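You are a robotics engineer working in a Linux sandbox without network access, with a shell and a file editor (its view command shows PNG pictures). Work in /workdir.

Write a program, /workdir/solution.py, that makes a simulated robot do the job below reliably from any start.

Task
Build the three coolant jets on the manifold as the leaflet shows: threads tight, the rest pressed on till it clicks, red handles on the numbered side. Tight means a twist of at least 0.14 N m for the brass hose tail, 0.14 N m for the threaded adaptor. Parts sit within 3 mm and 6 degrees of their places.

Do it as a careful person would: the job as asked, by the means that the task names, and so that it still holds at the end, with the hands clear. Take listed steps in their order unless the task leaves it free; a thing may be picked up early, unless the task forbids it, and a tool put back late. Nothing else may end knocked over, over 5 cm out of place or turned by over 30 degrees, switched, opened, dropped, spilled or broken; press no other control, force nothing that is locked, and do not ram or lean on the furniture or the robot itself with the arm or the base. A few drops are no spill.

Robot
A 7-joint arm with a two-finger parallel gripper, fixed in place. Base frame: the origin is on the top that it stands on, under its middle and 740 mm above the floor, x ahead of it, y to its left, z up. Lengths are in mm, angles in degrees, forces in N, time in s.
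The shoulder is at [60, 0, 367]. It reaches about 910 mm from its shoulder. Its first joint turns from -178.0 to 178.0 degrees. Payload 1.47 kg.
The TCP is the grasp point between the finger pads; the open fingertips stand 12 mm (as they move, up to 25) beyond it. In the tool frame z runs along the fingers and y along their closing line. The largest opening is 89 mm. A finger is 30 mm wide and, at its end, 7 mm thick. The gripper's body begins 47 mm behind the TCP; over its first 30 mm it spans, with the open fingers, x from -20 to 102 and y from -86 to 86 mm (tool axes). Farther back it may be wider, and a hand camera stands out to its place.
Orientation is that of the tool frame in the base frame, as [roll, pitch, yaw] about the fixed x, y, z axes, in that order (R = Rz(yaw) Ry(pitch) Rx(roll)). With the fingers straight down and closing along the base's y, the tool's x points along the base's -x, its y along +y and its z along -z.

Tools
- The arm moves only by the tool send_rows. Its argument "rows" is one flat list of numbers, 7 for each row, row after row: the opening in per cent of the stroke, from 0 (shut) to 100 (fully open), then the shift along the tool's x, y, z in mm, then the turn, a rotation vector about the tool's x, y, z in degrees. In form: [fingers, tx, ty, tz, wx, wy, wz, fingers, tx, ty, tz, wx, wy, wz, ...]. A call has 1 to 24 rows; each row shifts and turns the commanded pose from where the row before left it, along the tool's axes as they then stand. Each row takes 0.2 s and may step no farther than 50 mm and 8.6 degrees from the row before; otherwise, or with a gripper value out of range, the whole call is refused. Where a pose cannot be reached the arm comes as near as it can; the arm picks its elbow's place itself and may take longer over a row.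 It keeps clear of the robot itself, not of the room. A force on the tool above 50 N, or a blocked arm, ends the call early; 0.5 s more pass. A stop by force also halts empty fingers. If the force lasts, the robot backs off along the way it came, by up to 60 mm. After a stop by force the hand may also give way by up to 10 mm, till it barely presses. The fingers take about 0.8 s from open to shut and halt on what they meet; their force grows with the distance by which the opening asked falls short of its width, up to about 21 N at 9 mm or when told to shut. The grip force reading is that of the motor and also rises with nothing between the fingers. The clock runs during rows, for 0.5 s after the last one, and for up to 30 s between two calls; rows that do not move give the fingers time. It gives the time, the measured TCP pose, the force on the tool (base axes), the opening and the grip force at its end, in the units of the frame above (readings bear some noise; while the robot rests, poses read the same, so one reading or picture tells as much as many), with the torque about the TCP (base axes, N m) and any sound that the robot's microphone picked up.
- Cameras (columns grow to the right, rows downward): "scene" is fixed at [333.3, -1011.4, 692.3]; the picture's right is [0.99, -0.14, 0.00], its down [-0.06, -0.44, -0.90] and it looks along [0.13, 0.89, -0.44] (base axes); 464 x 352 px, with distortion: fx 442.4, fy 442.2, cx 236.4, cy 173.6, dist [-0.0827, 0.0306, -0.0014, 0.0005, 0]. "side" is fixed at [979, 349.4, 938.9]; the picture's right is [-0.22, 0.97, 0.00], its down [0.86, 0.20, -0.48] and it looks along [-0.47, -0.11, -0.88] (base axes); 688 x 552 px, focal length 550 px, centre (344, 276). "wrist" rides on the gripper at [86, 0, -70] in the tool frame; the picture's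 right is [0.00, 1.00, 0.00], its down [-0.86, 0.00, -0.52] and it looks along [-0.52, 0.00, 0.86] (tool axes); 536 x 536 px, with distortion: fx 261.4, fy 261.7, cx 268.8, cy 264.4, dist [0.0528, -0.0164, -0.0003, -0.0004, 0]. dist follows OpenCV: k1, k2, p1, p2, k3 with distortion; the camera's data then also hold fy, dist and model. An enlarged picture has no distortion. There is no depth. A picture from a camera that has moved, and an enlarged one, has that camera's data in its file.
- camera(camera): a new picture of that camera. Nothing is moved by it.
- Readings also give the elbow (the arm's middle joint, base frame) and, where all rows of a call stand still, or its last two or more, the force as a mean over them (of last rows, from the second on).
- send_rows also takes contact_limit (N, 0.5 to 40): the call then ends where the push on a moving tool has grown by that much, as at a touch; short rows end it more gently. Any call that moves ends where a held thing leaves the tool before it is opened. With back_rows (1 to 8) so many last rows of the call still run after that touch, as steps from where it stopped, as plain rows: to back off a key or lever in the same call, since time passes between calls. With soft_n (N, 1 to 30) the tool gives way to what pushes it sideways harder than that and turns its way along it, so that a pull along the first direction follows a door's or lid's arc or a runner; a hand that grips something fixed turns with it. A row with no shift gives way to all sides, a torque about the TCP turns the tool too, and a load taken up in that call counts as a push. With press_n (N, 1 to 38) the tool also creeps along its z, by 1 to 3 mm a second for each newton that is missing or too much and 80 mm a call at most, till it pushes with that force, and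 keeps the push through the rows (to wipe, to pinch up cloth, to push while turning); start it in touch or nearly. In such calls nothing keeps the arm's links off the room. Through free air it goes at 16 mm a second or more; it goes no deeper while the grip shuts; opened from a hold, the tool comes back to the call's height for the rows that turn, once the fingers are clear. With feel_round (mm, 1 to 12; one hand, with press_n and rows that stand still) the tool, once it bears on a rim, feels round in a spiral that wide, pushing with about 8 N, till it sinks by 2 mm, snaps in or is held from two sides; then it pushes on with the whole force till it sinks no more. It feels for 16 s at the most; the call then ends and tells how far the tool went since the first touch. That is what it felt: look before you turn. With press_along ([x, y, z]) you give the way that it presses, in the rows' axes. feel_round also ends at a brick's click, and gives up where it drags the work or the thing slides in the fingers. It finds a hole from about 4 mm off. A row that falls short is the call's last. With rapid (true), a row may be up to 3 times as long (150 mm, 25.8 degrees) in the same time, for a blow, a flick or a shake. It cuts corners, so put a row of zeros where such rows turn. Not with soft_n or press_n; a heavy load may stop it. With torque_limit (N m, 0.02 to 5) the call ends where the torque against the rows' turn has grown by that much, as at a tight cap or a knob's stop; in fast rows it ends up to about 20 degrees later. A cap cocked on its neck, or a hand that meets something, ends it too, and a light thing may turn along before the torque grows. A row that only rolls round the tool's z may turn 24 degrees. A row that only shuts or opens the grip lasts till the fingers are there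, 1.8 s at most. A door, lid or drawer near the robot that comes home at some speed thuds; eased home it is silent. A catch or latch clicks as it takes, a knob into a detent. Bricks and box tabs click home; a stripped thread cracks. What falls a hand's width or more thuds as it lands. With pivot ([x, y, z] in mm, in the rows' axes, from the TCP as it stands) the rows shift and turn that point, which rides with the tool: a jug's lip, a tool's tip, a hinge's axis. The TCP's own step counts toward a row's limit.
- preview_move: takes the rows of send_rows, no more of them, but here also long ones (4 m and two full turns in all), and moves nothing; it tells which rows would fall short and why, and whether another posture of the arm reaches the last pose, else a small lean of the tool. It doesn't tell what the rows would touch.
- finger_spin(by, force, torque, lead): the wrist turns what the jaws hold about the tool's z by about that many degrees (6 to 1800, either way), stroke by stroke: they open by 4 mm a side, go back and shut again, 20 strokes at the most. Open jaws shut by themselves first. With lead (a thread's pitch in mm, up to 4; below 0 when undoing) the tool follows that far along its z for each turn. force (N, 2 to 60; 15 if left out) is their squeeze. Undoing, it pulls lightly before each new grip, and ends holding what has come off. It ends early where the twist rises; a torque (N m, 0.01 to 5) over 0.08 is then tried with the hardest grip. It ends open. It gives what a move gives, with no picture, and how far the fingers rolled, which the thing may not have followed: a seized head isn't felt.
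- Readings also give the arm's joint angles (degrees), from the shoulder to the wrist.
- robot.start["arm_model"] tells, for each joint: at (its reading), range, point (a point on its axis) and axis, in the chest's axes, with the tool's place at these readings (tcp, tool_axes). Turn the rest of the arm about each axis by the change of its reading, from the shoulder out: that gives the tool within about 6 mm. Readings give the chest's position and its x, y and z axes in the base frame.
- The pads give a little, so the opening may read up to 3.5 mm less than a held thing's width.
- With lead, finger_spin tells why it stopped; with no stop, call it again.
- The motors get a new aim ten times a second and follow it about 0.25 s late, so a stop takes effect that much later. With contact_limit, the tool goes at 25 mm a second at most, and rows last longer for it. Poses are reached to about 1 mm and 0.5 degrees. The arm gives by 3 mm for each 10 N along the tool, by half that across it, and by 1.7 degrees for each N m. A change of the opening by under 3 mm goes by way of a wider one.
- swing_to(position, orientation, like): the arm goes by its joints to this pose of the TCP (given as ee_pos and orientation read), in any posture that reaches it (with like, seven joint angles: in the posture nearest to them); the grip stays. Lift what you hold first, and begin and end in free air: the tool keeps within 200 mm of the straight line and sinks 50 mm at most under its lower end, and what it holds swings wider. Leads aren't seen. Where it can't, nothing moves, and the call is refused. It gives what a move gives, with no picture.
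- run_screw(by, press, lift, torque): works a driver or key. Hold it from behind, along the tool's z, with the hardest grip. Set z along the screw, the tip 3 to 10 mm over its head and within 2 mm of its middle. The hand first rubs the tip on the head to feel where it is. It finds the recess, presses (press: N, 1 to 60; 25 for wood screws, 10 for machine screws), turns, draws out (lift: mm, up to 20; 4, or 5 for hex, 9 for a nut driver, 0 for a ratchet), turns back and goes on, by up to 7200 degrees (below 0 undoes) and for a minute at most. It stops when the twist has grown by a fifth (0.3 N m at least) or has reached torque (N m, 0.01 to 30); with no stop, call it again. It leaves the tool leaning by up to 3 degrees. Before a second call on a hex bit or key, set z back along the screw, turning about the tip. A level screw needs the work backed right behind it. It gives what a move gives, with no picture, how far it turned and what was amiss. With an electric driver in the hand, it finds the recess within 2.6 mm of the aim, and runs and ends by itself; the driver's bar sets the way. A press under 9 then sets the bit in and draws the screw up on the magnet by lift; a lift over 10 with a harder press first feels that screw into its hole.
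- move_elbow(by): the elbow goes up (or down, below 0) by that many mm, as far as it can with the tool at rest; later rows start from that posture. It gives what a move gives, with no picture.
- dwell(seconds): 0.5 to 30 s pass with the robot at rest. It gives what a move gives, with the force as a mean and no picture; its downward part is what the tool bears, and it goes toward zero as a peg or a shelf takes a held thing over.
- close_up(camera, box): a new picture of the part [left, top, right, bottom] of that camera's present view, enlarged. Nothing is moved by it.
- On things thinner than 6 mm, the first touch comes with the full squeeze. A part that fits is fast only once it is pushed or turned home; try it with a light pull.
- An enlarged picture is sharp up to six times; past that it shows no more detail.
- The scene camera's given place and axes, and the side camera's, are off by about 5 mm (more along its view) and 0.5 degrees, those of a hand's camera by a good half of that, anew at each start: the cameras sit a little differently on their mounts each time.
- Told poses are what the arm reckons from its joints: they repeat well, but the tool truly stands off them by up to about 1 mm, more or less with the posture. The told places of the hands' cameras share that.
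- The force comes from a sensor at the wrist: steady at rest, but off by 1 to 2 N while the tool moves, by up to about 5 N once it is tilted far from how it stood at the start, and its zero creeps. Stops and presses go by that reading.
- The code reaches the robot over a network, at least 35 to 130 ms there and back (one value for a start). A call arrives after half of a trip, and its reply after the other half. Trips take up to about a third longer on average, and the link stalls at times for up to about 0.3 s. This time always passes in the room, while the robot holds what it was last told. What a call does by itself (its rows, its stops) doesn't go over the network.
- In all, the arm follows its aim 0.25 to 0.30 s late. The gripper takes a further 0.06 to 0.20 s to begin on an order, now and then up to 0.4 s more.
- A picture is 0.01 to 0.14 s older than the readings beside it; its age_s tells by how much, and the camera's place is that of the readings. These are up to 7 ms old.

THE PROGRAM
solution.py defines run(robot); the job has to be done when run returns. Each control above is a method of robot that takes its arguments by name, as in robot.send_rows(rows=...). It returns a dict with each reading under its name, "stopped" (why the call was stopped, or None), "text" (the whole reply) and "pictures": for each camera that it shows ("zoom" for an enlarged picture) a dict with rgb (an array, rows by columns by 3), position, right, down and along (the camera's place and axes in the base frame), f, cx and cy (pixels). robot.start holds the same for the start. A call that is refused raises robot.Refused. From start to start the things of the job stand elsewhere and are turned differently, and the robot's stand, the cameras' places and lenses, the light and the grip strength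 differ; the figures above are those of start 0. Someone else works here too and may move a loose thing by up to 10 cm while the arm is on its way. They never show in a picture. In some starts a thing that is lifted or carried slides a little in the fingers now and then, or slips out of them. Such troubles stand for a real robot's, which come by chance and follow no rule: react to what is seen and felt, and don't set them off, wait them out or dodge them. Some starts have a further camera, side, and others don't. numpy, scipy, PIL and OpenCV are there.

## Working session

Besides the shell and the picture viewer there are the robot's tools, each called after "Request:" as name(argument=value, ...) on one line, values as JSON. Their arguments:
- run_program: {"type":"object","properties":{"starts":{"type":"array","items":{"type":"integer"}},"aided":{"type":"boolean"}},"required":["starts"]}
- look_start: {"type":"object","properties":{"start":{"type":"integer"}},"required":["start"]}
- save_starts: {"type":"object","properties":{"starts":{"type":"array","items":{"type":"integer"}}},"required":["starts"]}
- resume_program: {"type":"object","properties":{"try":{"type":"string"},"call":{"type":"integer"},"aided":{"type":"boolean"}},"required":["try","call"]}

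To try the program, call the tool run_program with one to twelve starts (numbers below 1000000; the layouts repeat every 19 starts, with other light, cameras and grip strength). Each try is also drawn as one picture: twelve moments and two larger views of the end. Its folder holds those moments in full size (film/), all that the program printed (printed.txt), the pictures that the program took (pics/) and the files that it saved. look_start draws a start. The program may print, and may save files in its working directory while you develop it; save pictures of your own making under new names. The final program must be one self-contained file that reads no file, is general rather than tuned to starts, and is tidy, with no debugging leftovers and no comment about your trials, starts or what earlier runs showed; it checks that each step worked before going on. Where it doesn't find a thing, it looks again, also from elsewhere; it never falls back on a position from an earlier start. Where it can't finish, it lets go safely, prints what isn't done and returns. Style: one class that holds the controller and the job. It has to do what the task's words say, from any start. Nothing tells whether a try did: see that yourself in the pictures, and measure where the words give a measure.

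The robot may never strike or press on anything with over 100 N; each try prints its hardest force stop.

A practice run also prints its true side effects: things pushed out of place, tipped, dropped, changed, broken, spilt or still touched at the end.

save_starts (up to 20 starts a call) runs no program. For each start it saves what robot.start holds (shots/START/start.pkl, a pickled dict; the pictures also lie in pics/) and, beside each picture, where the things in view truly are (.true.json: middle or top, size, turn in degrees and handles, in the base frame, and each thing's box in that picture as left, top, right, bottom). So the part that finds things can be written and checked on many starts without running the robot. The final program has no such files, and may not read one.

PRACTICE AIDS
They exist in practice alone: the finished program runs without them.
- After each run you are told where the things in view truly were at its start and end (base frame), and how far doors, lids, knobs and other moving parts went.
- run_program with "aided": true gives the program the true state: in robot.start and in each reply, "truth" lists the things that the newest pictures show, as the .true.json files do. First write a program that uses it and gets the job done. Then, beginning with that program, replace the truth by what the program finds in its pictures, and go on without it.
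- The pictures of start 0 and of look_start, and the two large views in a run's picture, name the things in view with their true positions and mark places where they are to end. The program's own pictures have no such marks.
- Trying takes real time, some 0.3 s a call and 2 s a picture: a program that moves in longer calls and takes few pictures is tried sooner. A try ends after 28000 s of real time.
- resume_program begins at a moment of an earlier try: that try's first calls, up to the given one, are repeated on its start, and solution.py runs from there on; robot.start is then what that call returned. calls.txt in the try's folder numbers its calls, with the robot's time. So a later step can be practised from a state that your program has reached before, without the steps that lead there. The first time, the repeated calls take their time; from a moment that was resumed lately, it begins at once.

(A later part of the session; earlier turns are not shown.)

```bash
cd /workdir && cat dev/src/10_head.py dev/src/50_control.py
```

```text
"""Builds three coolant jets on a manifold. Lengths are in mm, angles in degrees.

A tool pose is (x, y, z, yaw, tilt): the closing line stays level, the hand camera looks toward
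yaw, and a positive tilt raises the camera's side of the hand. A thing's pose is the place of its
foot and a rotation whose z runs from the foot to the top.
"""
from itertools import chain, islice, product
from types import SimpleNamespace as Record

import cv2
import numpy as np
from scipy.optimize import least_squares
from scipy.spatial import ConvexHull
from scipy.spatial.transform import Rotation

UP = np.array([0.0, 0.0, 1.0])
FINGERS_DOWN = np.diag([-1.0, 1.0, -1.0])
STROKE = 89.0
FINGERTIP = 24.8
PORT_PITCH = 70.0
BLOCK_TOP = 36.0
PLATE_TOP = 6.0
STRIP_TOP = 12.0
ELBOW_ROOM = 160.0
MOST_BEND = 174.0
LEAST_TILT, MOST_TILT = -42.0, 66.0
LYING_LEAN = 97.0
TRAVEL_FLOOR = 62.0
THREAD_FREE = 6.0
THREAD_DEPTH = 10.0
THREAD_LEAD = 1.33
THREAD_TURN = 1080.0
TIGHT = 0.21
SPIN_STROKE = 120.0
SNAP_DEPTH = 11.5
CLEARANCE = 22.0
JOINT = 6.2


class Setback(Exception):
    """A step did not go as planned and has to be taken again."""


# Geometry

def turn(axis, angle):
    """Rotation matrices about a coordinate axis (0, 1 or 2) for one angle or an array of them."""
    angle = np.radians(angle)
    i, j = (axis + 1) % 3, (axis + 2) % 3
    matrix = np.zeros(np.shape(angle) + (3, 3))
    matrix[..., axis, axis] = 1
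    matrix[..., i, i] = matrix[..., j, j] = np.cos(angle)
    matrix[..., j, i] = np.sin(angle)
    matrix[..., i, j] = -np.sin(angle)
    return matrix


def rotvec(vector):
    return Rotation.from_rotvec(vector, degrees=True).as_matrix()


def wrap(angle, period=360.0):
    return (angle + period / 2) % period - period / 2


def heading(vector):
    return np.degrees(np.arctan2(vector[..., 1], vector[..., 0]))


def level(angle):
    """The level unit vector with this heading."""
    return turn(2, angle)[..., 0]


def length(vector):
    return np.linalg.norm(vector, axis=-1)


def unit(vector):
    return vector / np.maximum(length(vector), 1e-9)[..., None]


def tool_axes(pose):
    pose = np.asarray(pose, float)
    return turn(2, pose[..., 3]) @ FINGERS_DOWN @ turn(1, pose[..., 4])


def raised(pose, by):
    return pose + np.array([0, 0, by, 0, 0])


class JetBuilder:
    """Moves the arm, looks, and builds the jets."""

    def __init__(self, robot):
        self.robot = robot
        self.state = robot.start
        self.commanded = self.tcp, self.axes
        self.opening = 100.0
        self.clicks = self.pops = 0
        told = robot.start["arm_model"]
        self.model = Record(at=np.array(told["at"]), points=np.array(told["point"]), axes=unit(np.array(told["axis"])),
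                            limits=np.array(told["range"]) + [4, -4], tcp=np.array(told["tcp"]),
                            tool=Rotation.from_matrix(np.array(told["tool_axes"]).T).as_matrix(),
                            chest=np.array(robot.start["chest position"], float))
        self.model.limits[3, 1] = min(self.model.limits[3, 1], MOST_BEND)
        self.shoulder = self.model.chest + self.model.points[0]
        self.lens = make_view(robot.start["pictures"]["wrist"])
        self.mount = Record(place=(self.lens.eye - self.tcp) @ self.axes, axes=self.axes.T @ self.lens.axes)
        self.mount_error = np.zeros(6)
        self.skins = {}
        self.fixtures = []
        self.bounds = []
        self.manifold = self.strip = self.leaflet = None
        self.loose = []
        self.ports = []
        self.grips = {form.name: grips_of(form) for form, _ in STEPS}
        self.bench = None
        self.held = None
        self.failed, self.misses = [], 0

    # Moving

    @property
    def tcp(self):
        return np.array(self.state["ee_pos"], float)

    @property
    def axes(self):
        return Rotation.from_euler("xyz", self.state["orientation"], degrees=True).as_matrix()

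    @property
    def force(self):
        return np.array(self.state["ft_force"], float)

    @property
    def joints(self):
        return np.array(self.state["joint angles"], float)

    @property
    def pose(self):
        yaw = heading(self.axes[:, 1]) - 90
        tilt = np.degrees(np.arctan2(-self.axes[:, 2] @ level(yaw), -self.axes[2, 2]))
        expected = self.bearing(self.tcp) + 180 - self.joints[6]
        return np.r_[self.tcp, expected + wrap(yaw - expected), tilt]

    @property
    def holding(self):
        return self.state["finger_gap"] > 7

    def bearing(self, place):
        return heading(place[..., :3] - self.shoulder)

    def radius(self, place):
        return length(place[..., :2] - self.shoulder[:2])

    def call(self, control, **arguments):
        try:
            reply = getattr(self.robot, control)(**arguments)
        except self.robot.Refused as refusal:
            self.commanded = self.tcp, self.axes
            raise Setback(f"{control} was refused: {refusal}") from refusal
        if "ee_pos" in reply:
            self.state = reply
            if reply["stopped"] or "out of reach" in reply["text"] or "press_n" in arguments or control != "send_rows":
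                self.commanded = self.tcp, self.axes
        heard = " ".join(line for line in reply["text"].splitlines() if line.startswith("heard"))
        self.clicks += heard.count("snap")
        self.pops += heard.count("pop")
        return reply

    def rows(self, poses):
        (place, axes), rows = self.commanded, []
        for pose, following in zip(poses, tool_axes(poses)):
            spin = Rotation.from_matrix(axes.T @ following).as_rotvec(degrees=True)
            rows.append([self.opening, *((pose[:3] - place) @ axes), *spin])
            place, axes = pose[:3], following
        return rows

    def send(self, rows, **options):
        """Sends rows in as many calls as it takes; gives the reason if they were stopped."""
        for first in range(0, len(rows), 24):
            reply = self.call("send_rows", rows=[float(v) for row in rows[first:first + 24] for v in row], **options)
            if reply["stopped"]:
                return reply["stopped"]
        return None

    def still(self, count=1):
        return [[self.opening, 0, 0, 0, 0, 0, 0]] * count

    def move(self, *poses, step=42.0, **options):
        """Goes through poses in straight lines; gives the reason if it was stopped."""
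        poses = np.array([self.pose, *poses])
        poses[1:, 3] -= 360 * round((poses[1, 3] - poses[0, 3]) / 360)
        stopped = self.send(self.rows(in_steps(poses, step, 6.5)) + self.still(2), **options)
        if not stopped:
            self.reckon(poses[-1])
        if self.held and not self.holding:
            raise Setback(f"the {self.held.form.name} slipped out of the fingers")
        return stopped

    def reckon(self, goal):
        """Rows count from the commanded pose: draws the notion of it toward the reading, unless the tool is pushed."""
        axes = tool_axes(goal)
        shift, spin = self.tcp - goal[:3], Rotation.from_matrix(self.axes @ axes.T).as_rotvec(degrees=True)
        pushed = abs(self.force[2]) > 4
        share = 1.0 if length(shift) > 2 + 6 * pushed or length(spin) > 1.5 else 0.3 * (not pushed)
        self.commanded = goal[:3] + share * shift, rotvec(share * spin) @ axes

    def reach(self, *poses, within=2.0, **options):
        """Goes through poses where nothing is to be met, and makes up for a small miss of the last one."""
        for last in (False, False, True):
            stopped = self.move(*poses, **options)
            miss, askew = length(self.tcp - poses[-1][:3]), length(wrap(self.pose[3:] - poses[-1][3:]))
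            if stopped or miss > (3 if last else 12) or askew > (3 if last else 12):
                raise Setback(f"the hand was stopped: {stopped or 'it fell short'}")
            if miss < within and askew < 1.5:
                return
            poses = poses[-1:]

    def nudge(self, shift):
        """Shifts the commanded pose a little, whatever the tool bears on."""
        place, axes = self.commanded
        self.commanded = place + shift, axes
        self.send([[self.opening, *(shift @ axes), 0, 0, 0]] + self.still())

    def set_gap(self, gap):
        self.opening = float(np.clip(100 * gap / STROKE, 0, 100))
        self.send(self.still())

    # Planning ways

    @property
    def built(self):
        return [part for port in self.ports for part in port.parts]

    def obstacles(self, without=()):
        things = [thing for thing in self.loose + self.built if not any(thing is other for other in without)]
        return STAND + self.fixtures + self.bounds + [body for thing in things for body in solids_of(thing)]

    def hand_points(self, gap, load=None):
        """Points on the hand, and on what it holds, in the tool frame."""
        gap = round(gap)
        if gap not in self.skins:
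            self.skins[gap] = skin(hand_boxes(gap))
        if load is None:
            return self.skins[gap]
        return np.vstack([self.skins[gap], points_of(load)[::3]])

    def arm_clears(self, poses, solids):
        """Whether the arm can follow poses from where it is, with its links clear or at least no worse off than now."""
        beyond = np.maximum(self.model.limits[:, 0] - self.joints, self.joints - self.model.limits[:, 1])
        track = follow(self.model, self.joints, poses, slack=np.maximum(beyond + 1.5, 0))
        if track is None:
            return False
        points = np.vstack([[arm_frames(self.model, self.joints)[0] + self.model.chest], track[1]])
        links = points[:, 5, None] + (points[:, 3] - points[:, 5])[:, None] * np.linspace(0, 1, 7)[:, None]
        room = np.c_[distances(links, solids, cap=60), links[..., 2].min(1) - 8]
        elbow = (points[:, 3] - self.shoulder)[:, :2]
        ahead = level(self.bearing(np.vstack([self.pose, poses])))[:, :2]
        astray = length(elbow - ahead * np.maximum((elbow * ahead).sum(1), 0)[:, None])
        return (room >= np.minimum(52, room[0] - 2)).all() and astray.max() < max(ELBOW_ROOM, astray[0] + 15)

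    def nearest_yaws(self, pose):
        """The pose with its yaw counted in the ways that the last joint may allow."""
        facing = self.bearing(pose) + 180
        offset = wrap(pose[3] - facing)
        offsets = [offset] + ([offset - 360 * np.sign(offset)] if abs(offset) > 150 else [])
        return [np.r_[pose[:3], facing + each, pose[4]] for each in offsets]

    def ways(self, start, goal):
        """Ways from start to goal as lists of poses, the low and direct ones first."""
        def at(pose, z, radius=None):
            place = pose[:3] if radius is None else self.shoulder + level(self.bearing(pose)) * radius
            return np.r_[place[:2], z, pose[3:]]

        yield [start, goal]
        lowest = max(start[2], goal[2])
        for z in [lowest] + [z for z in (130, 170, 220, 280, 350, 430) if z > lowest + 15]:
            yield [start, at(start, z), at(goal, z), goal]
            first, last = (at(pose, z, np.clip(self.radius(pose), 310, 580)) for pose in (start, goal))
            middle = at((first + last) / 2, z, (self.radius(first) + self.radius(last)) / 2)
            yield [start, at(start, z), first, middle, last, at(goal, z), goal]
            yield [start, first, middle, last, goal]
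            if abs(goal[4] - start[4]) > 30:
                yield [start, at(start, z), first, np.r_[middle[:4], 0], np.r_[last[:4], 0], at(goal, z), goal]

    def route(self, goal, onward, margin=14.0):
        """A clear way to a pose, from which the arm can also go on to another."""
        start, solids = self.pose, self.obstacles()
        points = self.hand_points(self.state["finger_gap"], self.held)
        floor = min(TRAVEL_FLOOR, lowest(points, start), lowest(points, goal)) - 4
        for goal in self.nearest_yaws(goal):
            last = [] if onward is None else [np.r_[onward[:3], goal[3] + wrap(onward[3] - goal[3]), onward[4]]]
            ends = distances(carried(points, np.array([start, goal])), solids, margin)
            needed = ends.min(0) - 2 * (ends.min(0) > 2.5) - 0.01
            tries = 0
            for way in self.ways(start, goal):
                clouds = carried(points, in_steps(np.array(way), 20.0, 10.0))
                if clouds[..., 2].min() < floor or (distances(clouds, solids, margin) < needed).any():
                    continue
                if self.arm_clears(in_steps(np.array(way + last), 25.0, 10.0), solids):
                    if self.allowed(way[1:] + last):
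                        return way[1:]
                    tries += 1
                    if tries == 2:
                        break
        return None

    def allowed(self, poses):
        """Asks the robot whether it can follow these poses from where it is."""
        dense = in_steps(np.array([self.pose, *poses]), 400.0, 45.0)[:24]
        reply = self.call("preview_move", rows=[float(v) for row in self.rows(dense) for v in row])
        return "would fall short" not in reply["text"]

    def plain_joints(self, pose):
        """Joint angles for a pose with the elbow up, or None if that does not reach it."""
        bearing = self.bearing(pose)
        seed = np.array([bearing, 10.0, 0, 110, 0, 60, wrap(bearing + 180 - pose[3])])
        track = follow(self.model, seed, pose[None], rounds=14)
        return None if track is None else track[0][0]

    def rise(self, height):
        """Takes the hand up toward a height, and if it can, away from the arm's own column."""
        start, radius = self.pose, max(self.radius(self.tcp), 360)
        outward = [np.r_[self.shoulder + radius * level(self.bearing(start) + by), start[3] + by, start[4]]
                   for by in (0, -25, 25, -50, 50)]
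        for z in np.linspace(height, start[2], 4)[:3] if start[2] < height - 10 else ():
            if any(self.go(np.r_[pose[:2], z, pose[3:]]) for pose in [*outward, start]):
                break

    def swing(self, joints):
        _, _, place, axes = arm_frames(self.model, joints)
        self.call("swing_to", position=(place + self.model.chest).tolist(), like=joints.tolist(),
                  orientation=Rotation.from_matrix(axes).as_euler("xyz", degrees=True).tolist())

    def swing_in_stages(self, goal):
        """Goes to a posture by short swings, on the clearest of many ways there."""
        start, solids = self.joints, self.obstacles()
        points = self.hand_points(self.state["finger_gap"], self.held)[::3]

        def room(way):
            clouds = np.array([np.vstack([points @ axes.T + place, np.linspace(links[3], links[5], 7) - 40 * UP])
                               for links, _, place, axes in (arm_frames(self.model, joints) for joints in way)])
            clouds += self.model.chest
            rooms = np.minimum(distances(clouds, solids, 100).min(1), clouds[..., 2].min(1) - 20)
            return (rooms / np.minimum(np.linspace(0.4, 3, len(way)), 1)).min()

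        between = start + (goal - start) * np.random.default_rng(0).uniform(0, 1, (200, 7)).round(1)
        way = max((np.vstack([np.linspace(start, joints, 11)[1:], np.linspace(joints, goal, 11)[1:]])
                   for joints in between), key=room)
        if room(way) < 50:
            raise Setback("there is no room to unwind the arm")
        for joints in way[1::2]:
            self.swing(joints)

    def take_posture(self, bearing):
        """Rises well clear of the work and swings into the elbow-up posture."""
        self.rise(max([200] + [part.foot[2] + 170 for part in self.built]))
        goal = self.plain_joints(np.r_[(self.shoulder + 400 * level(bearing))[:2], 340, bearing + 180, 10])
        try:
            self.swing(goal)
        except Setback:
            self.swing_in_stages(goal)

    def untwist(self):
        """Takes the elbow-up posture again if the arm has wound itself out of it."""
        if abs(self.joints[2]) > 28 or abs(self.joints[4]) > 60:
            self.take_posture(self.bearing(self.manifold.foot))

    def go(self, goal, onward=None):
        """Travels to a pose if there is a clear way; tells whether there was."""
        way = self.route(goal, onward) if self.plain_joints(goal) is not None else None
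        if way:
            self.reach(self.pose, *way, step=28 if self.held else 42)
        return bool(way)

    # Looking

    @property
    def screens(self):
        """The solids that may hide something."""
        return STAND + self.fixtures + [solids_of(part)[0] for part in self.built]

    def eye_at(self, pose):
        return pose[:3] + tool_axes(pose) @ self.mount.place

    def aim(self, view, error):
        """Sets a hand-camera view's place from the tool's and the mount's error."""
        view.eye = view.tcp + view.tool @ (self.mount.place + error[:3])
        view.axes = view.tool @ rotvec(error[3:]) @ self.mount.axes
        return view

    def snap(self, target, half, fingers=True):
        """An enlarged picture by the hand's camera of what lies round a point, and of what is held."""
        lens = self.aim(Record(**vars(self.lens), tcp=self.tcp, tool=self.axes), self.mount_error)
        rim = target + level(np.arange(0, 360, 30)) * half
        if self.held:
            load = points_of(self.held)
            rim = np.vstack([rim, (load + 0.4 * (load - load.mean(0))) @ self.axes.T + self.tcp])
        rim = project(lens, rim)
        size = min(lens.rgb.shape[:2])
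        side = np.clip(np.ptp(rim, axis=0).max(), size / 6, size)
        corner = np.clip((rim.min(0) + rim.max(0) - side) / 2, 0, np.array(lens.rgb.shape[1::-1]) - side)
        reply = self.call("close_up", camera="wrist", box=[int(v) for v in (*corner, *(corner + side))])
        view = make_view(reply["pictures"]["zoom"])
        view.tcp, view.tool = self.tcp, self.axes
        return self.masked(self.aim(view, self.mount_error), fingers)

    def masked(self, view, fingers=True):
        """Marks in a view what the hand's body hides, and if asked, the fingers with what they hold."""
        boxes = hand_boxes(self.state["finger_gap"])
        groups = [np.stack(np.meshgrid(*box.T), -1).reshape(-1, 3) for box in (boxes[0], *boxes[6:])]
        if self.held:
            groups.append(points_of(self.held))
        view.free, view.cache = np.ones(view.rgb.shape[:2], np.float32), {}
        for points in groups if fingers else groups[:1]:
            pixels = project(view, points @ view.tool.T + view.tcp)
            cv2.fillConvexPoly(view.free, cv2.convexHull(pixels.astype(np.int32)), 0)
        return view

    def look(self, target, half, distance, yaws=None, tilts=(13, 0, 28, -15, 45), ahead=13.0):
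        """Brings the camera over a point, which it then sees so far ahead of the tool's line, and takes a picture."""
        if yaws is None:
            yaws = self.bearing(target) + 180 + np.array([0, 45, -45, 90, -90])
        solids, points = self.obstacles(), self.hand_points(self.state["finger_gap"], self.held)
        for tilt in tilts:
            for yaw in yaws:
                pose = np.array([0, 0, 0, yaw, tilt], float)
                sight = np.array([-np.sin(np.radians(ahead)), 0, np.cos(np.radians(ahead))])
                pose[:3] = target - tool_axes(pose) @ (sight * distance + self.mount.place)
                if (lowest(points, pose) > TRAVEL_FLOOR and distances(carried(points, pose[None]), solids).min() > 20
                        and not blocked(self.eye_at(pose), target[None], self.screens)[0] and self.go(pose)):
                    return self.snap(target, half)
        return None
```

```bash
cd /workdir && sed -n 1,280p dev/src/70_job.py
```

```text
    # Picking up and putting down

    @staticmethod
    def in_world(held, view):
        return Record(form=held.form, foot=view.tcp + view.tool @ held.foot, axes=view.tool @ held.axes)

    def grasps(self, part, dearest=np.inf):
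        """Ways to take a part that keep the hand clear of all else, the best first."""
        solids, screens = self.obstacles(without=[part]), self.screens
        handle = solids_of(part)[1:] if part.form is VALVE and standing(part) else []
        out_of_reach = set()
        for grip in self.grips[part.form.name]:
            if grip.cost > dearest or standing(part) and abs(grip.tilt) > 54:
                continue
            gap = grip.width + 17 + 4 * threaded(part.form) + 10 * (part.form is VALVE and not standing(part))
            shut, spread = self.hand_points(grip.width), self.hand_points(gap)
            poses = np.array([pose for pose in grip_poses(part, grip) if lowest(shut, pose) > 1.3
                              and tuple(pose[3:].round()) not in out_of_reach]).reshape(-1, 5)
            if not len(poses):
                continue
            poses = poses[(distances(carried(spread, poses), solids).min(1) > 2.5)
                          & (distances(carried(shut, poses), handle).min(1, initial=9) > 2)]
            options = []
            for pose in poses:
                axes = tool_axes(pose)
                load = Record(form=part.form, foot=(part.foot - pose[:3]) @ axes, axes=axes.T @ part.axes)
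                if not grip.lays and lowest(shut, placing_pose(load, np.zeros(3), 0)) < 1.3:
                    continue
                for way in ways_in(pose, self.hand_points(gap, load)):
                    track = in_steps(np.array(way[::-1]), 15)
                    room = distances(carried(spread, np.vstack([pose, track])), solids).min()
                    if room > 2.5 and distances(carried(points_of(load), track[1:]), solids).min() > 2:
                        cost = (abs(wrap(self.bearing(pose) + 180 - pose[3])) / 60 - min(room, 9) / 2
                                + abs(wrap(pose[3] - self.pose[3])) / 90
                                + 5 * blocked(self.eye_at(way[0]), middle_of(part)[None], screens)[0]
                                + 12 * len(handle) * abs(load.axes[1, 1]))
                        options.append(Record(grip=grip, gap=gap, pose=pose, way=way, cost=cost))
                        break
            for option in sorted(options, key=lambda option: option.cost):
                if any(self.plain_joints(pose) is None for pose in option.way):
                    out_of_reach.add(tuple(option.pose[3:].round()))
                else:
                    yield option

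    def approach(self, part, planned=None):
        """Brings the open hand over a part, and gives the grasp that is to follow.

        Grasps with the hand as in a planned one come first, those that have failed last.
        """
        alike = (grasp for grasp in self.grasps(part, planned.grip.cost + 3 if planned else 0)
                 if (abs(wrap(grasp.pose - planned.pose))[3:] < [31, 13]).all())
        untried = (grasp for grasp in self.grasps(part) if not self.has_failed(grasp.pose))
        for grasp in chain(islice(alike, 3), islice(untried, 40), islice(self.grasps(part), 10 * bool(self.failed))):
            if abs(self.state["finger_gap"] - grasp.gap) > 3:
                self.set_gap(grasp.gap)
            if self.go(grasp.way[0], grasp.pose):
                return grasp
        self.misses += 1
        if self.misses > 1:
            self.shove(part)
        raise Setback(f"no way was found to take a {part.form.name}", part.foot)

    def has_failed(self, pose):
        return any((abs(wrap(pose - other)) < [20, 20, 20, 25, 12]).all() for other in self.failed)

    def shoves(self, part):
        """Ways to push a part toward open bench with the shut fingers, as first and last poses, the best first."""
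        solids, shut, middle = self.obstacles(without=[part]), self.hand_points(0), middle_of(part)
        ways, steps = level(heading(self.manifold.axes[:, 0]) + np.arange(0, 360, 15)), np.arange(0, 161, 10)
        paths = middle + ways[:, None] * steps[:, None]
        room = distances(paths.reshape(-1, 1, 3), solids, 45).min(1).reshape(paths.shape[:2])
        free = np.logical_and.accumulate(room > min(room[0, 0], 14) - 3, axis=1) & (steps >= 30)
        worth = room - steps / 15 - self.awkwardness(paths) - 2 * np.maximum(self.off_bench(paths), 0) - 1e3 * ~free
        for k in np.argsort(-worth.max(1))[:free.any(1).sum()]:
            slides = np.r_[ways[k], 0, 0] * np.arange(-55, steps[worth[k].argmax()], 5)[:, None]
            for below, tilt, by in product((7, 3, -2), (0, 15, -15, 30, -30, 42, -42), (90, -90, 0, 180)):
                pose = np.r_[middle, heading(ways[k]) + by, tilt]
                pose[:3] -= tool_axes(pose)[:, 2] * FINGERTIP
                track = raised(pose, max(middle[2] - below, 2.5) - lowest(shut, pose)) + slides
                touch = (distances(carried(shut, track[:12]), solids_of(part)).min(1) < 4).argmax()
                track = track[max(touch - 1, 0):]
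                track = track[np.logical_and.accumulate(distances(carried(shut, track), solids).min(1) > 2)]
                if touch and len(track) > 6:
                    ends = np.vstack([np.linspace(hover_over(end, shut), end, 7) for end in track[[0, -1]]])
                    if distances(carried(shut, ends), solids).min() > 2 and not self.has_failed(track[0]):
                        yield track[0], track[-1]

    def shove(self, part):
        """Pushes a part that offers no grasp out of its corner."""
        self.set_gap(0)
        for first, last in islice(self.shoves(part), 40):
            if self.plain_joints(last) is not None and self.go(hover_over(first, self.hand_points(0)), first):
                self.failed.append(first)
                self.reach(first, step=10, contact_limit=5)
                self.move(last, step=5, contact_limit=5)
                part.foot = part.foot + (self.tcp - first[:3]) * [1, 1, 0]
                self.move(np.r_[self.tcp - 3 * unit(last - first)[:3], last[3:]])
                break

    def pick(self, part):
        """Takes a loose part after a last look from close by; one that only shows from afar is taken as seen."""
        self.untwist()
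        grasp = self.approach(part)
        for _ in range(3):
            view = self.snap(middle_of(part), 60)
            self.notice(view)
            alike = [other for other in self.loose if other.form is part.form]
            found = min(alike, key=lambda other: length(middle_of(other) - middle_of(part)), default=None)
            if found is None or length(middle_of(found) - middle_of(part)) > 40:
                if len(self.failed) >= 3:
                    break
                self.failed.append(grasp.pose)
                raise Setback(f"a {part.form.name} is no longer where it was", part.foot)
            part, grasp = found, self.approach(found, grasp)
            if length(self.tcp - view.tcp) < 25 and (self.axes.T @ view.tool).trace() > 2.7:
                break
        self.failed.append(grasp.pose)
        self.reach(*grasp.way[1:], step=10, contact_limit=6)
        self.set_gap(0)
        if not self.holding or self.state["finger_gap"] > grasp.grip.width + 11:
            raise Setback(f"the fingers did not close on the {part.form.name}", part.foot)
        self.loose = [other for other in self.loose if other is not part]
        self.held = Record(form=part.form, foot=(part.foot - self.tcp) @ self.axes, axes=self.axes.T @ part.axes,
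                           width=self.state["finger_gap"], tilt=grasp.pose[4],
                           direct=grasp.grip.direct and standing(part))
        self.held.foot[1] -= middle_of(self.held)[1]
        self.reach(*grasp.way[-2::-1], step=20)
        self.failed, self.misses = [], 0

    def check_held(self, view):
        """Measures how the held part sits in the fingers; of fits nearly as good, the least moved one counts."""
        held, tool = self.held, view.tool
        told = self.in_world(held, view)
        middle, ray = middle_of(told), unit(middle_of(told) - view.eye)
        scale = scale_at(view, middle)
        turns = [tool[:, 1]] + [told.axes[:, 2]] * (held.form is VALVE)
        guesses = []
        for tilt in (0, 10, -10, 20, -20, 35, -35, 50, -50, 70, -70, 90, -90):
            for depth in (0, 5, 10, -5):
                axes = rotvec(tool[:, 1] * tilt) @ told.axes
                foot = middle + ray * depth - axes[:, 2] * held.form.height / 2
                shift, score = match(view, contour(view, held.form, foot, axes), 0.5 * scale, 12 * scale)
                guesses.append((score - abs(tilt) / 300, foot + view.axes[:, :2] @ shift / scale, axes))
        fits = [refine(view, held.form, foot, axes, tool.T, turns)
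                for _, foot, axes in sorted(guesses, key=lambda guess: -guess[0])[:4]]
        unslid = refine(view, held.form, told.foot, told.axes, np.eye(3)[:2], turns)
        unslid = refine(view, held.form, unslid.foot, unslid.axes, tool.T, turns, reaches=(0.7, 0.5, 0.5))

        def doubt(fit):
            turned = length(fit.axes[:, 2] - told.axes[:, 2])
            return 0.12 * turned * (1 + turned)

        best = max(fits + [unslid], key=lambda fit: fit.score + 0.04 * (fit is unslid)
                   - 0.015 * length(middle_of(fit) - middle) - doubt(fit))
        if held.form is VALVE:
            turn_handle(view, best)
            turns = [tool[:, 1], best.axes[:, 2]]
            best = refine(view, VALVE, best.foot, best.axes, tool.T, turns, reaches=(1.2, 0.7, 0.5))
        if best.score > 0.35 + doubt(best):
            held.foot, held.axes = (best.foot - view.tcp) @ tool, tool.T @ best.axes
        return best.score

    def let_go(self):
        """Opens the fingers, and gives the part as they left it."""
        part = self.in_world(self.held, Record(tcp=self.tcp, tool=self.axes))
        gap, self.held = self.held.width + 16, None
        self.set_gap(gap)
        return part

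    def off_bench(self, places):
        """How far places lie outside the area that is known to be bench."""
        return (places[..., :2] @ self.bench[:, :2].T + self.bench[:, 2]).max(-1)

    def awkwardness(self, places):
        """A cost for places that lie toward the bench's front edge or the arm's own column."""
        return (np.maximum(-self.on_manifold(places)[..., 1] - 60, 0) + np.maximum(340 - self.radius(places), 0)) / 4

    def free_places(self):
        """Places on the bench, between the things that stood on it, where a part is easy to take; the best first."""
        cells = np.stack(np.meshgrid(np.arange(-400, 401, 15), np.arange(-175, 201, 15), 0), -1).reshape(-1, 3)
        cells = cells @ self.manifold.axes.T + self.manifold.foot
        cells = cells[(self.off_bench(cells) < -5) & (self.radius(cells) > 270) & (self.radius(cells) < 660)]
        room = distances(cells[:, None] + UP * np.array([[3], [30], [70]]), self.obstacles(), 70).min(1)
        room = np.minimum(room, np.min([length((cells - port.place)[:, :2]) for port in self.ports], 0) - 55)
        cost = length((cells - self.tcp)[:, :2]) / 15 + self.awkwardness(cells) - room
        return cells[room > 28][np.argsort(cost[room > 28])]

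    def raised_places(self):
        """Free places between the holes of the strip and the block, where a far tilted hand clears other parts."""
        places = np.array([thing.foot + thing.axes @ [(first[0] + second[0]) / 2, 0, first[1]]
                           for thing in filter(None, (self.strip, self.manifold))
                           for first, second in zip(thing.form.rings, thing.form.rings[1:])])
        return places[distances(places[:, None] + UP * np.array([[22], [45]]), self.obstacles()).min(1) > 20]

    def left_at(self, pose):
        """How the held part comes to rest when it is let go at a pose."""
        part = self.in_world(self.held, Record(tcp=pose[:3], tool=tool_axes(pose)))
        if part.axes[2, 2] > 0.7:
            part.foot[2], part.axes = self.ground(part.foot, 5), turn(2, heading(part.axes[:, 0]))
        return part

    def handy(self, part, strictly):
        """Whether a part can be taken; strictly: for mounting if it stands, for standing it up if it lies."""
        grasp = next(self.grasps(part), None)
        if grasp is None or abs(wrap(self.bearing(part.foot) + 180 - grasp.pose[3])) > 140:
            return False
        return not strictly or (grasp.grip.direct if standing(part) else not grasp.grip.lays)

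    def carry_to_free_place(self):
        """Brings the held part over a place from which it can be taken in a better grip; gives place and yaw."""
        places, turns = self.free_places(), np.array(sorted(range(-165, 166, 15), key=abs))
        for tried, step, least, strictly in ((places[:150:3], 30, 8, True), (self.raised_places(), 15, 6, True),
                                             (places[1::2], 15, 5, False)):
            for place in tried:
                for yaw in self.bearing(place) + 180 + turns[turns % step == 0]:
                    pose, hover, room = self.landing(place, yaw)
                    if room < least or self.plain_joints(pose) is None:
                        continue
                    left = self.left_at(pose)
                    if (standing(left) or not place[2]) and self.handy(left, strictly) and self.go(hover, pose):
                        return place, yaw
        raise Setback(f"no free place was found for a {self.held.form.name}")

    def put_down(self):
        """Sets the held part down on the bench."""
        place, yaw = self.carry_to_free_place()
        view = self.snap(place + UP * 45, 75, fingers=False)
        self.check_held(view)
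        self.notice(self.masked(view))
        pose, hover, room = self.landing(place, yaw)
        if room < 3 or not self.go(hover, pose):
            raise Setback("the place chosen for a part does not suit")
        self.reach(raised(pose, 5), step=15)
        self.move(raised(pose, -0.5), step=1.0, contact_limit=3)
        self.loose.append(self.left_at(self.pose))
        self.let_go()
        self.reach(hover, step=15)

    def landing(self, foot, yaw, without=()):
        """The pose that sets the held part on a place, the pose over it, and the open hand's room to its sides."""
        pose, shut = placing_pose(self.held, foot, yaw), self.hand_points(self.held.width, self.held)
        pose[2] += max(0.0, foot[2] + 1.2 - lowest(self.hand_points(self.held.width), pose))
        hover = hover_over(pose, shut)
        clouds = carried(self.hand_points(self.held.width + 16), np.linspace(hover, pose, 6))
        clouds[..., 2] = np.maximum(clouds[..., 2], foot[2] + 8.5)
        return pose, hover, distances(clouds, self.obstacles(without)).min()

    # Building

    @staticmethod
    def seat(port, below):
        """Where the foot of a part ends up that goes on top of so many others."""
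        if not below:
            return port.place - UP * THREAD_DEPTH
        under = port.parts[below - 1]
        return under.foot + under.axes[:, 2] * (under.form.height - SNAP_DEPTH)

    def in_the_way(self, port, form):
        """A loose part that the fingers could touch while they work at a port."""
        tips = self.seat(port, len(port.parts)) + UP * (form.grip + FINGERTIP)
        clouds = carried(self.hand_points(41), np.array([[*tips, yaw, 0] for yaw in range(0, 360, 20)]))
        return next((part for part in self.loose if distances(clouds, solids_of(part)).min() < 2.5), None)

    def fetch(self, port, form):
        """Ends with a part of this shape in a grip fit for mounting it; tells whether there was one."""
        for _ in range(8):
            if self.held and not (self.held.form is form and self.held.direct):
                self.put_down()
            if self.held:
                return True
            part = self.in_the_way(port, form)
            if part and part.form is not form:
                self.pick(part)
                continue
            if not any(other.form is form for other in self.loose):
                self.search(port.place)
            alike = [other for other in self.loose if other.form is form]
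            if not alike:
                return False
```

```bash
cd /workdir && sed -n 280,560p dev/src/70_job.py
```

```text
                return False
            self.pick(part or min(alike, key=lambda other: length((other.foot - port.place)[:2])))
        raise Setback(f"no {form.name} could be taken in a grip fit for mounting")

    def mounting_yaws(self):
        along = heading(self.manifold.axes[:, 0])
        if self.held.form is VALVE:
            return [along - heading(tool_axes(placing_pose(self.held, np.zeros(3), 0)) @ self.held.axes[:, 0])]
        if threaded(self.held.form):
            return self.spinning_yaw(self.manifold.foot) + np.array([0, -30, 30, -60, 60, -90, -120, -150])
        return along + np.array([90, -90, 60, 120, -60, -120, 0, 180])

    def spinning_yaw(self, place):
        """The yaw from which the wrist's strokes swing evenly about the middle of its range."""
        return self.bearing(place) + 180 + SPIN_STROKE / 2

    def carry_over(self, port, seat, height):
        """Brings the held part so high over its seat, if need be from a fresh posture; gives the hand's yaw."""
        for afresh in (False, True):
            if afresh:
                self.take_posture(self.bearing(seat))
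            for yaw in self.mounting_yaws():
                pose, _, room = self.landing(seat, yaw, port.parts)
                if room > 1 and self.go(raised(pose, height), pose):
                    return yaw
        self.held.direct = False
        raise Setback(f"the {self.held.form.name} can't be brought to its place in this grip")

    def mount_on(self, port):
        """Sets the held part into its port or presses it onto its jet, and lets go of it."""
        form, seat = self.held.form, self.seat(port, len(port.parts))
        depth = THREAD_DEPTH if threaded(form) else SNAP_DEPTH
        yaw = self.carry_over(port, seat, depth + 26)
        view = self.snap(seat + UP * (depth + 14 + form.height / 2), 50, fingers=False)
        self.check_held(view)
        under = port.parts[-1] if port.parts else Record(form=PORT, foot=port.place, axes=np.eye(3))
        fit = refine(view, under.form, under.foot, under.axes, np.eye(3)[:2], [])
        if fit.score > 0.45 and length(fit.foot - under.foot) < 4:
            seat = seat + fit.foot - under.foot
        pose = placing_pose(self.held, seat, self.mounting_yaws()[0] if form is VALVE else yaw)
        if abs(pose[4]) > 15:
            self.held.direct = False
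            raise Setback(f"the {form.name} has turned in the fingers")
        self.reach(raised(pose, depth + 3), step=12, within=0.8)
        if threaded(form):
            self.set_in(pose)
        fast = not threaded(form) and self.push(pose[:3], 20)
        part = self.let_go()
        part.fast, part.turned = fast, 0.0
        port.parts.append(part)
        self.reach(raised(self.pose, form.height - form.grip + CLEARANCE), step=15)

    def set_in(self, seated):
        """Lowers a threaded part into its port till it rests on the thread."""
        resting = raised(seated, THREAD_DEPTH - THREAD_FREE)
        self.move(raised(resting, -1), step=1.5, contact_limit=4)
        if self.tcp[2] > resting[2] + 2.5:
            self.send(self.still(4), press_n=8, feel_round=4)
        if self.tcp[2] > resting[2] + 2.5:
            self.held.direct = False
            raise Setback(f"the {self.held.form.name} did not go into its port")

    def push(self, home, hardest):
        """Pushes down toward a place till a part clicks; tells whether one did.

        A jet comes apart when it is bent, so the hand gives way to what it feels from the side.
        """
        clicks, slack = self.clicks, self.force
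        for _ in range(40):
            felt = self.force - slack
            if self.clicks > clicks or felt[2] > hardest or self.tcp[2] < home[2] - 6:
                break
            sideways = 0.5 * felt + 0.4 * (home - self.tcp)
            down = (2.0 if felt[2] < 1.2 else 1.3) * np.clip(1.6 - 0.5 * length(felt[:2]), 0, 1)
            self.nudge(np.r_[sideways[:2], -down])
        self.nudge(self.tcp - 0.7 * UP - self.commanded[0])
        return self.clicks > clicks

    def hover_above(self, part, turned):
        """Brings the open hand right over a part on the manifold, turned by about so much."""
        place = part.foot + UP * (part.form.height + CLEARANCE + FINGERTIP)
        if turned or length(self.tcp - place) > 15:
            yaws = self.pose[3] + turned + np.array([0, -140, 40, -40, 100, -100, 180])
            if not any(self.go(np.r_[place, yaw, 0]) for yaw in yaws):
                raise Setback(f"no way was found to the {part.form.name} on the manifold")

    def check_top(self, part, seat):
        """Measures the pose of the part that went on last, if need be from a second side; tells whether it is there."""
        turns = [UP] if threaded(part.form) else np.eye(3)[:2 + bool(part.form.symmetry)]
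        for turned in (0, 70):
            self.hover_above(part, turned)
            view = self.snap(middle_of(part), 40)
            fits = []
            for rise in (0, 4, 8, 11):
                fit = fit_standing(view, part.form, seat + UP * rise, 3)
                for _ in range(2):
                    fit = refine(view, part.form, fit.foot, fit.axes, np.eye(3), turns)
                fits.append(fit)
            fit = max(fits, key=lambda fit: fit.score)
            if judge(view, fit) > 0.45:
                joint = fit.foot + fit.axes[:, 2] * JOINT
                ray = joint - view.eye
                part.foot = fit.foot - ray * ((joint - seat)[:2] @ ray[:2]) / (ray[:2] @ ray[:2])
                part.axes = fit.axes
                return True
        return False

    def close_in(self, part, gap, yaw):
        """Lowers the open fingers round a part on the manifold, at about this yaw; gives the height they left."""
        grip, height = self.grips[part.form.name][0], self.tcp[2]
        poses = grip_poses(part, grip)
        poses = poses[np.argsort(abs(wrap(poses[:, 3] - yaw)))][:3]
        if abs(wrap(poses[0, 3] - self.pose[3])) > 45:
            self.untwist()
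        self.set_gap(gap)
        for pose in poses:
            pose[4] = np.degrees(np.arcsin(part.axes[:, 2] @ level(pose[3])))
            pose[:3] = part.foot - tool_axes(pose) @ grip.foot
            pose[:3] += tool_axes(pose)[:, 1] * (tool_axes(pose)[:, 1] @ (middle_of(part) - pose[:3]))
            if self.go(np.r_[pose[:2], height, pose[3:]], pose):
                self.reach(pose, step=10, contact_limit=6)
                return height
        raise Setback(f"no way was found to the {part.form.name} on the manifold")

    def tighten(self, part):
        """Screws a part in, quickly at first; tells whether the twist at the wrist rose to what is tight."""
        height = self.close_in(part, 38, self.spinning_yaw(part.foot))
        spread, slack = self.opening, self.state["ft_torque"][2]
        self.opening = 0.0

        def turning(by, step):
            return [[0, 0, 0, THREAD_LEAD * step / 360, 0, 0, step]] * round(by / step)

        back = [[spread, 0, 0, 0, 0, 0, 0]] + [[spread, 0, 0, 0, 0, 0, -24]] * round(SPIN_STROKE / 24)
        for _ in range(12):
            step = 24 if part.turned + SPIN_STROKE < THREAD_TURN - 90 else 4
            if self.send(self.still() + turning(SPIN_STROKE, step) + back, torque_limit=0.08):
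                break
            part.turned += SPIN_STROKE
        for _ in range(16):
            tight = self.state["ft_torque"][2] - slack > TIGHT
            if tight or self.send(turning(2.5, 2.5)):
                break
        self.set_gap(38)
        self.commanded = self.tcp, self.axes
        self.reach(np.r_[self.tcp[:2], height, self.pose[3], 0], step=15)
        return tight

    def press_top(self, part, rise):
        """Presses a perched part home with the shut fingers; tells whether it clicked."""
        above = self.pose
        touch = np.r_[part.foot + UP * (part.form.height + FINGERTIP), above[3], 0]
        self.set_gap(0)
        self.reach(raised(touch, 3), within=0.8)
        clicked = self.push(touch[:3] - UP * rise, 35)
        self.reach(raised(touch, 12))
        self.set_gap(42)
        self.reach(above)
        return clicked

    def twist(self, valve, askew):
        """Turns a valve on its ball by so much."""
        height = self.close_in(valve, 42, heading(valve.axes[:, 0]) + 90)
        self.set_gap(0)
        self.move(self.pose + [0, 0, 0, askew, 0], step=2)
        self.set_gap(42)
        self.reach(np.r_[self.tcp[:2], height, self.pose[3], 0], step=15)

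    def secure(self, port):
        """Checks the part that went on last, and works till it is fast and rightly turned; tells whether it is."""
        part, seat = port.parts[-1], self.seat(port, len(port.parts) - 1)
        for attempt in range(6):
            if self.pops:
                part.fast, self.pops = False, 0
            if not self.check_top(part, seat):
                if not part.fast:
                    port.parts.pop()
                    raise Setback(f"the {part.form.name} did not stay in its place", port.place)
                part.foot = seat
            rise = part.foot[2] - seat[2]
            askew = wrap(heading(self.manifold.axes[:, 0]) - heading(part.axes[:, 0])) * (part.form is VALVE)
            if threaded(part.form) and not (part.fast and rise < 2):
                part.fast = self.tighten(part)
            elif not part.fast:
                part.fast = self.press_top(part, rise)
            elif abs(askew) > (3.5 if attempt < 3 else 6):
                self.twist(part, askew)
            else:
                upright = lean_of(part) < 7
                part.foot, part.axes = seat, turn(2, heading(part.axes[:, 0]))
                return upright
        return False

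    def recover(self, port, form, place):
        """After a setback: backs away upward, and looks for what may have moved or fallen."""
        fell_in_place = False
        if self.held and not self.holding:
            part, self.held = self.in_world(self.held, Record(tcp=self.tcp, tool=self.axes)), None
            fell_in_place = part.form is form and length((part.foot - port.place)[:2]) < 12
            self.call("dwell", seconds=2)
        if self.holding and not (self.held or self.opening):
            self.set_gap(self.state["finger_gap"] + 16)
        rise = TRAVEL_FLOOR - lowest(self.hand_points(self.state["finger_gap"], self.held), self.pose)
        self.move(raised(self.pose, max(rise, 30)), step=15, contact_limit=10)
        if not self.held:
            self.set_gap(45)
        if fell_in_place:
            part.foot, part.fast, part.turned = self.seat(port, len(port.parts)), False, 0.0
            port.parts.append(part)
        elif self.held:
            self.take_posture(self.bearing(self.manifold.foot))
        else:
            self.look_around(place)

    def look_around(self, place):
        """Looks at the bench round a place, and farther if a part is still lacking."""
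        self.untwist()
        view = self.look(place * [1, 1, 0] + UP * (self.ground(place, 15) + 15), 150, 330)
        if view:
            self.notice(view)
        else:
            self.take_posture(self.bearing(self.manifold.foot))
        self.search(place)

    def add(self, port, form):
        """Adds one part to a port or its jet; tells whether it is fast there."""
        count, trouble = len(port.parts) + 1, None
        for _ in range(16):
            try:
                if trouble:
                    self.recover(port, form, trouble[1] if len(trouble) > 1 else self.tcp)
                if len(port.parts) < count:
                    if not self.fetch(port, form):
                        return False
                    self.mount_on(port)
                return self.secure(port)
            except Setback as setback:
                trouble = setback.args
                print(f"Trying again, as {trouble[0]}.")
        return False

    def withdraw(self):
        """Sets down whatever the fingers still hold, and takes the hand well clear of the work."""
        for attempt in range(4):
            try:
                if self.held and self.holding:
                    if attempt:
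                        self.take_posture(self.bearing(self.manifold.foot))
                    self.put_down()
                self.held = None
                self.set_gap(45)
                self.move(raised(self.pose, 30), step=15, contact_limit=10)
                self.go(raised(self.pose, 70))
                return
            except Setback as setback:
                print(f"The hand is not clear yet, as {setback.args[0]}.")

    def build(self):
        """Does the job step by step; gives what is left undone, if anything."""
        if not self.survey():
            return "everything, as the manifold was not found"
        for form, numbers in STEPS:
            for number in numbers:
                if not self.add(self.ports[number], form):
                    return f"the {form.name} at port {number or 'IN'}, and all that follows"
        return None

    def run(self):
        undone = self.build()
        self.withdraw()
        print(f"Not done: {undone}." if undone else "The three jets are built.")
```

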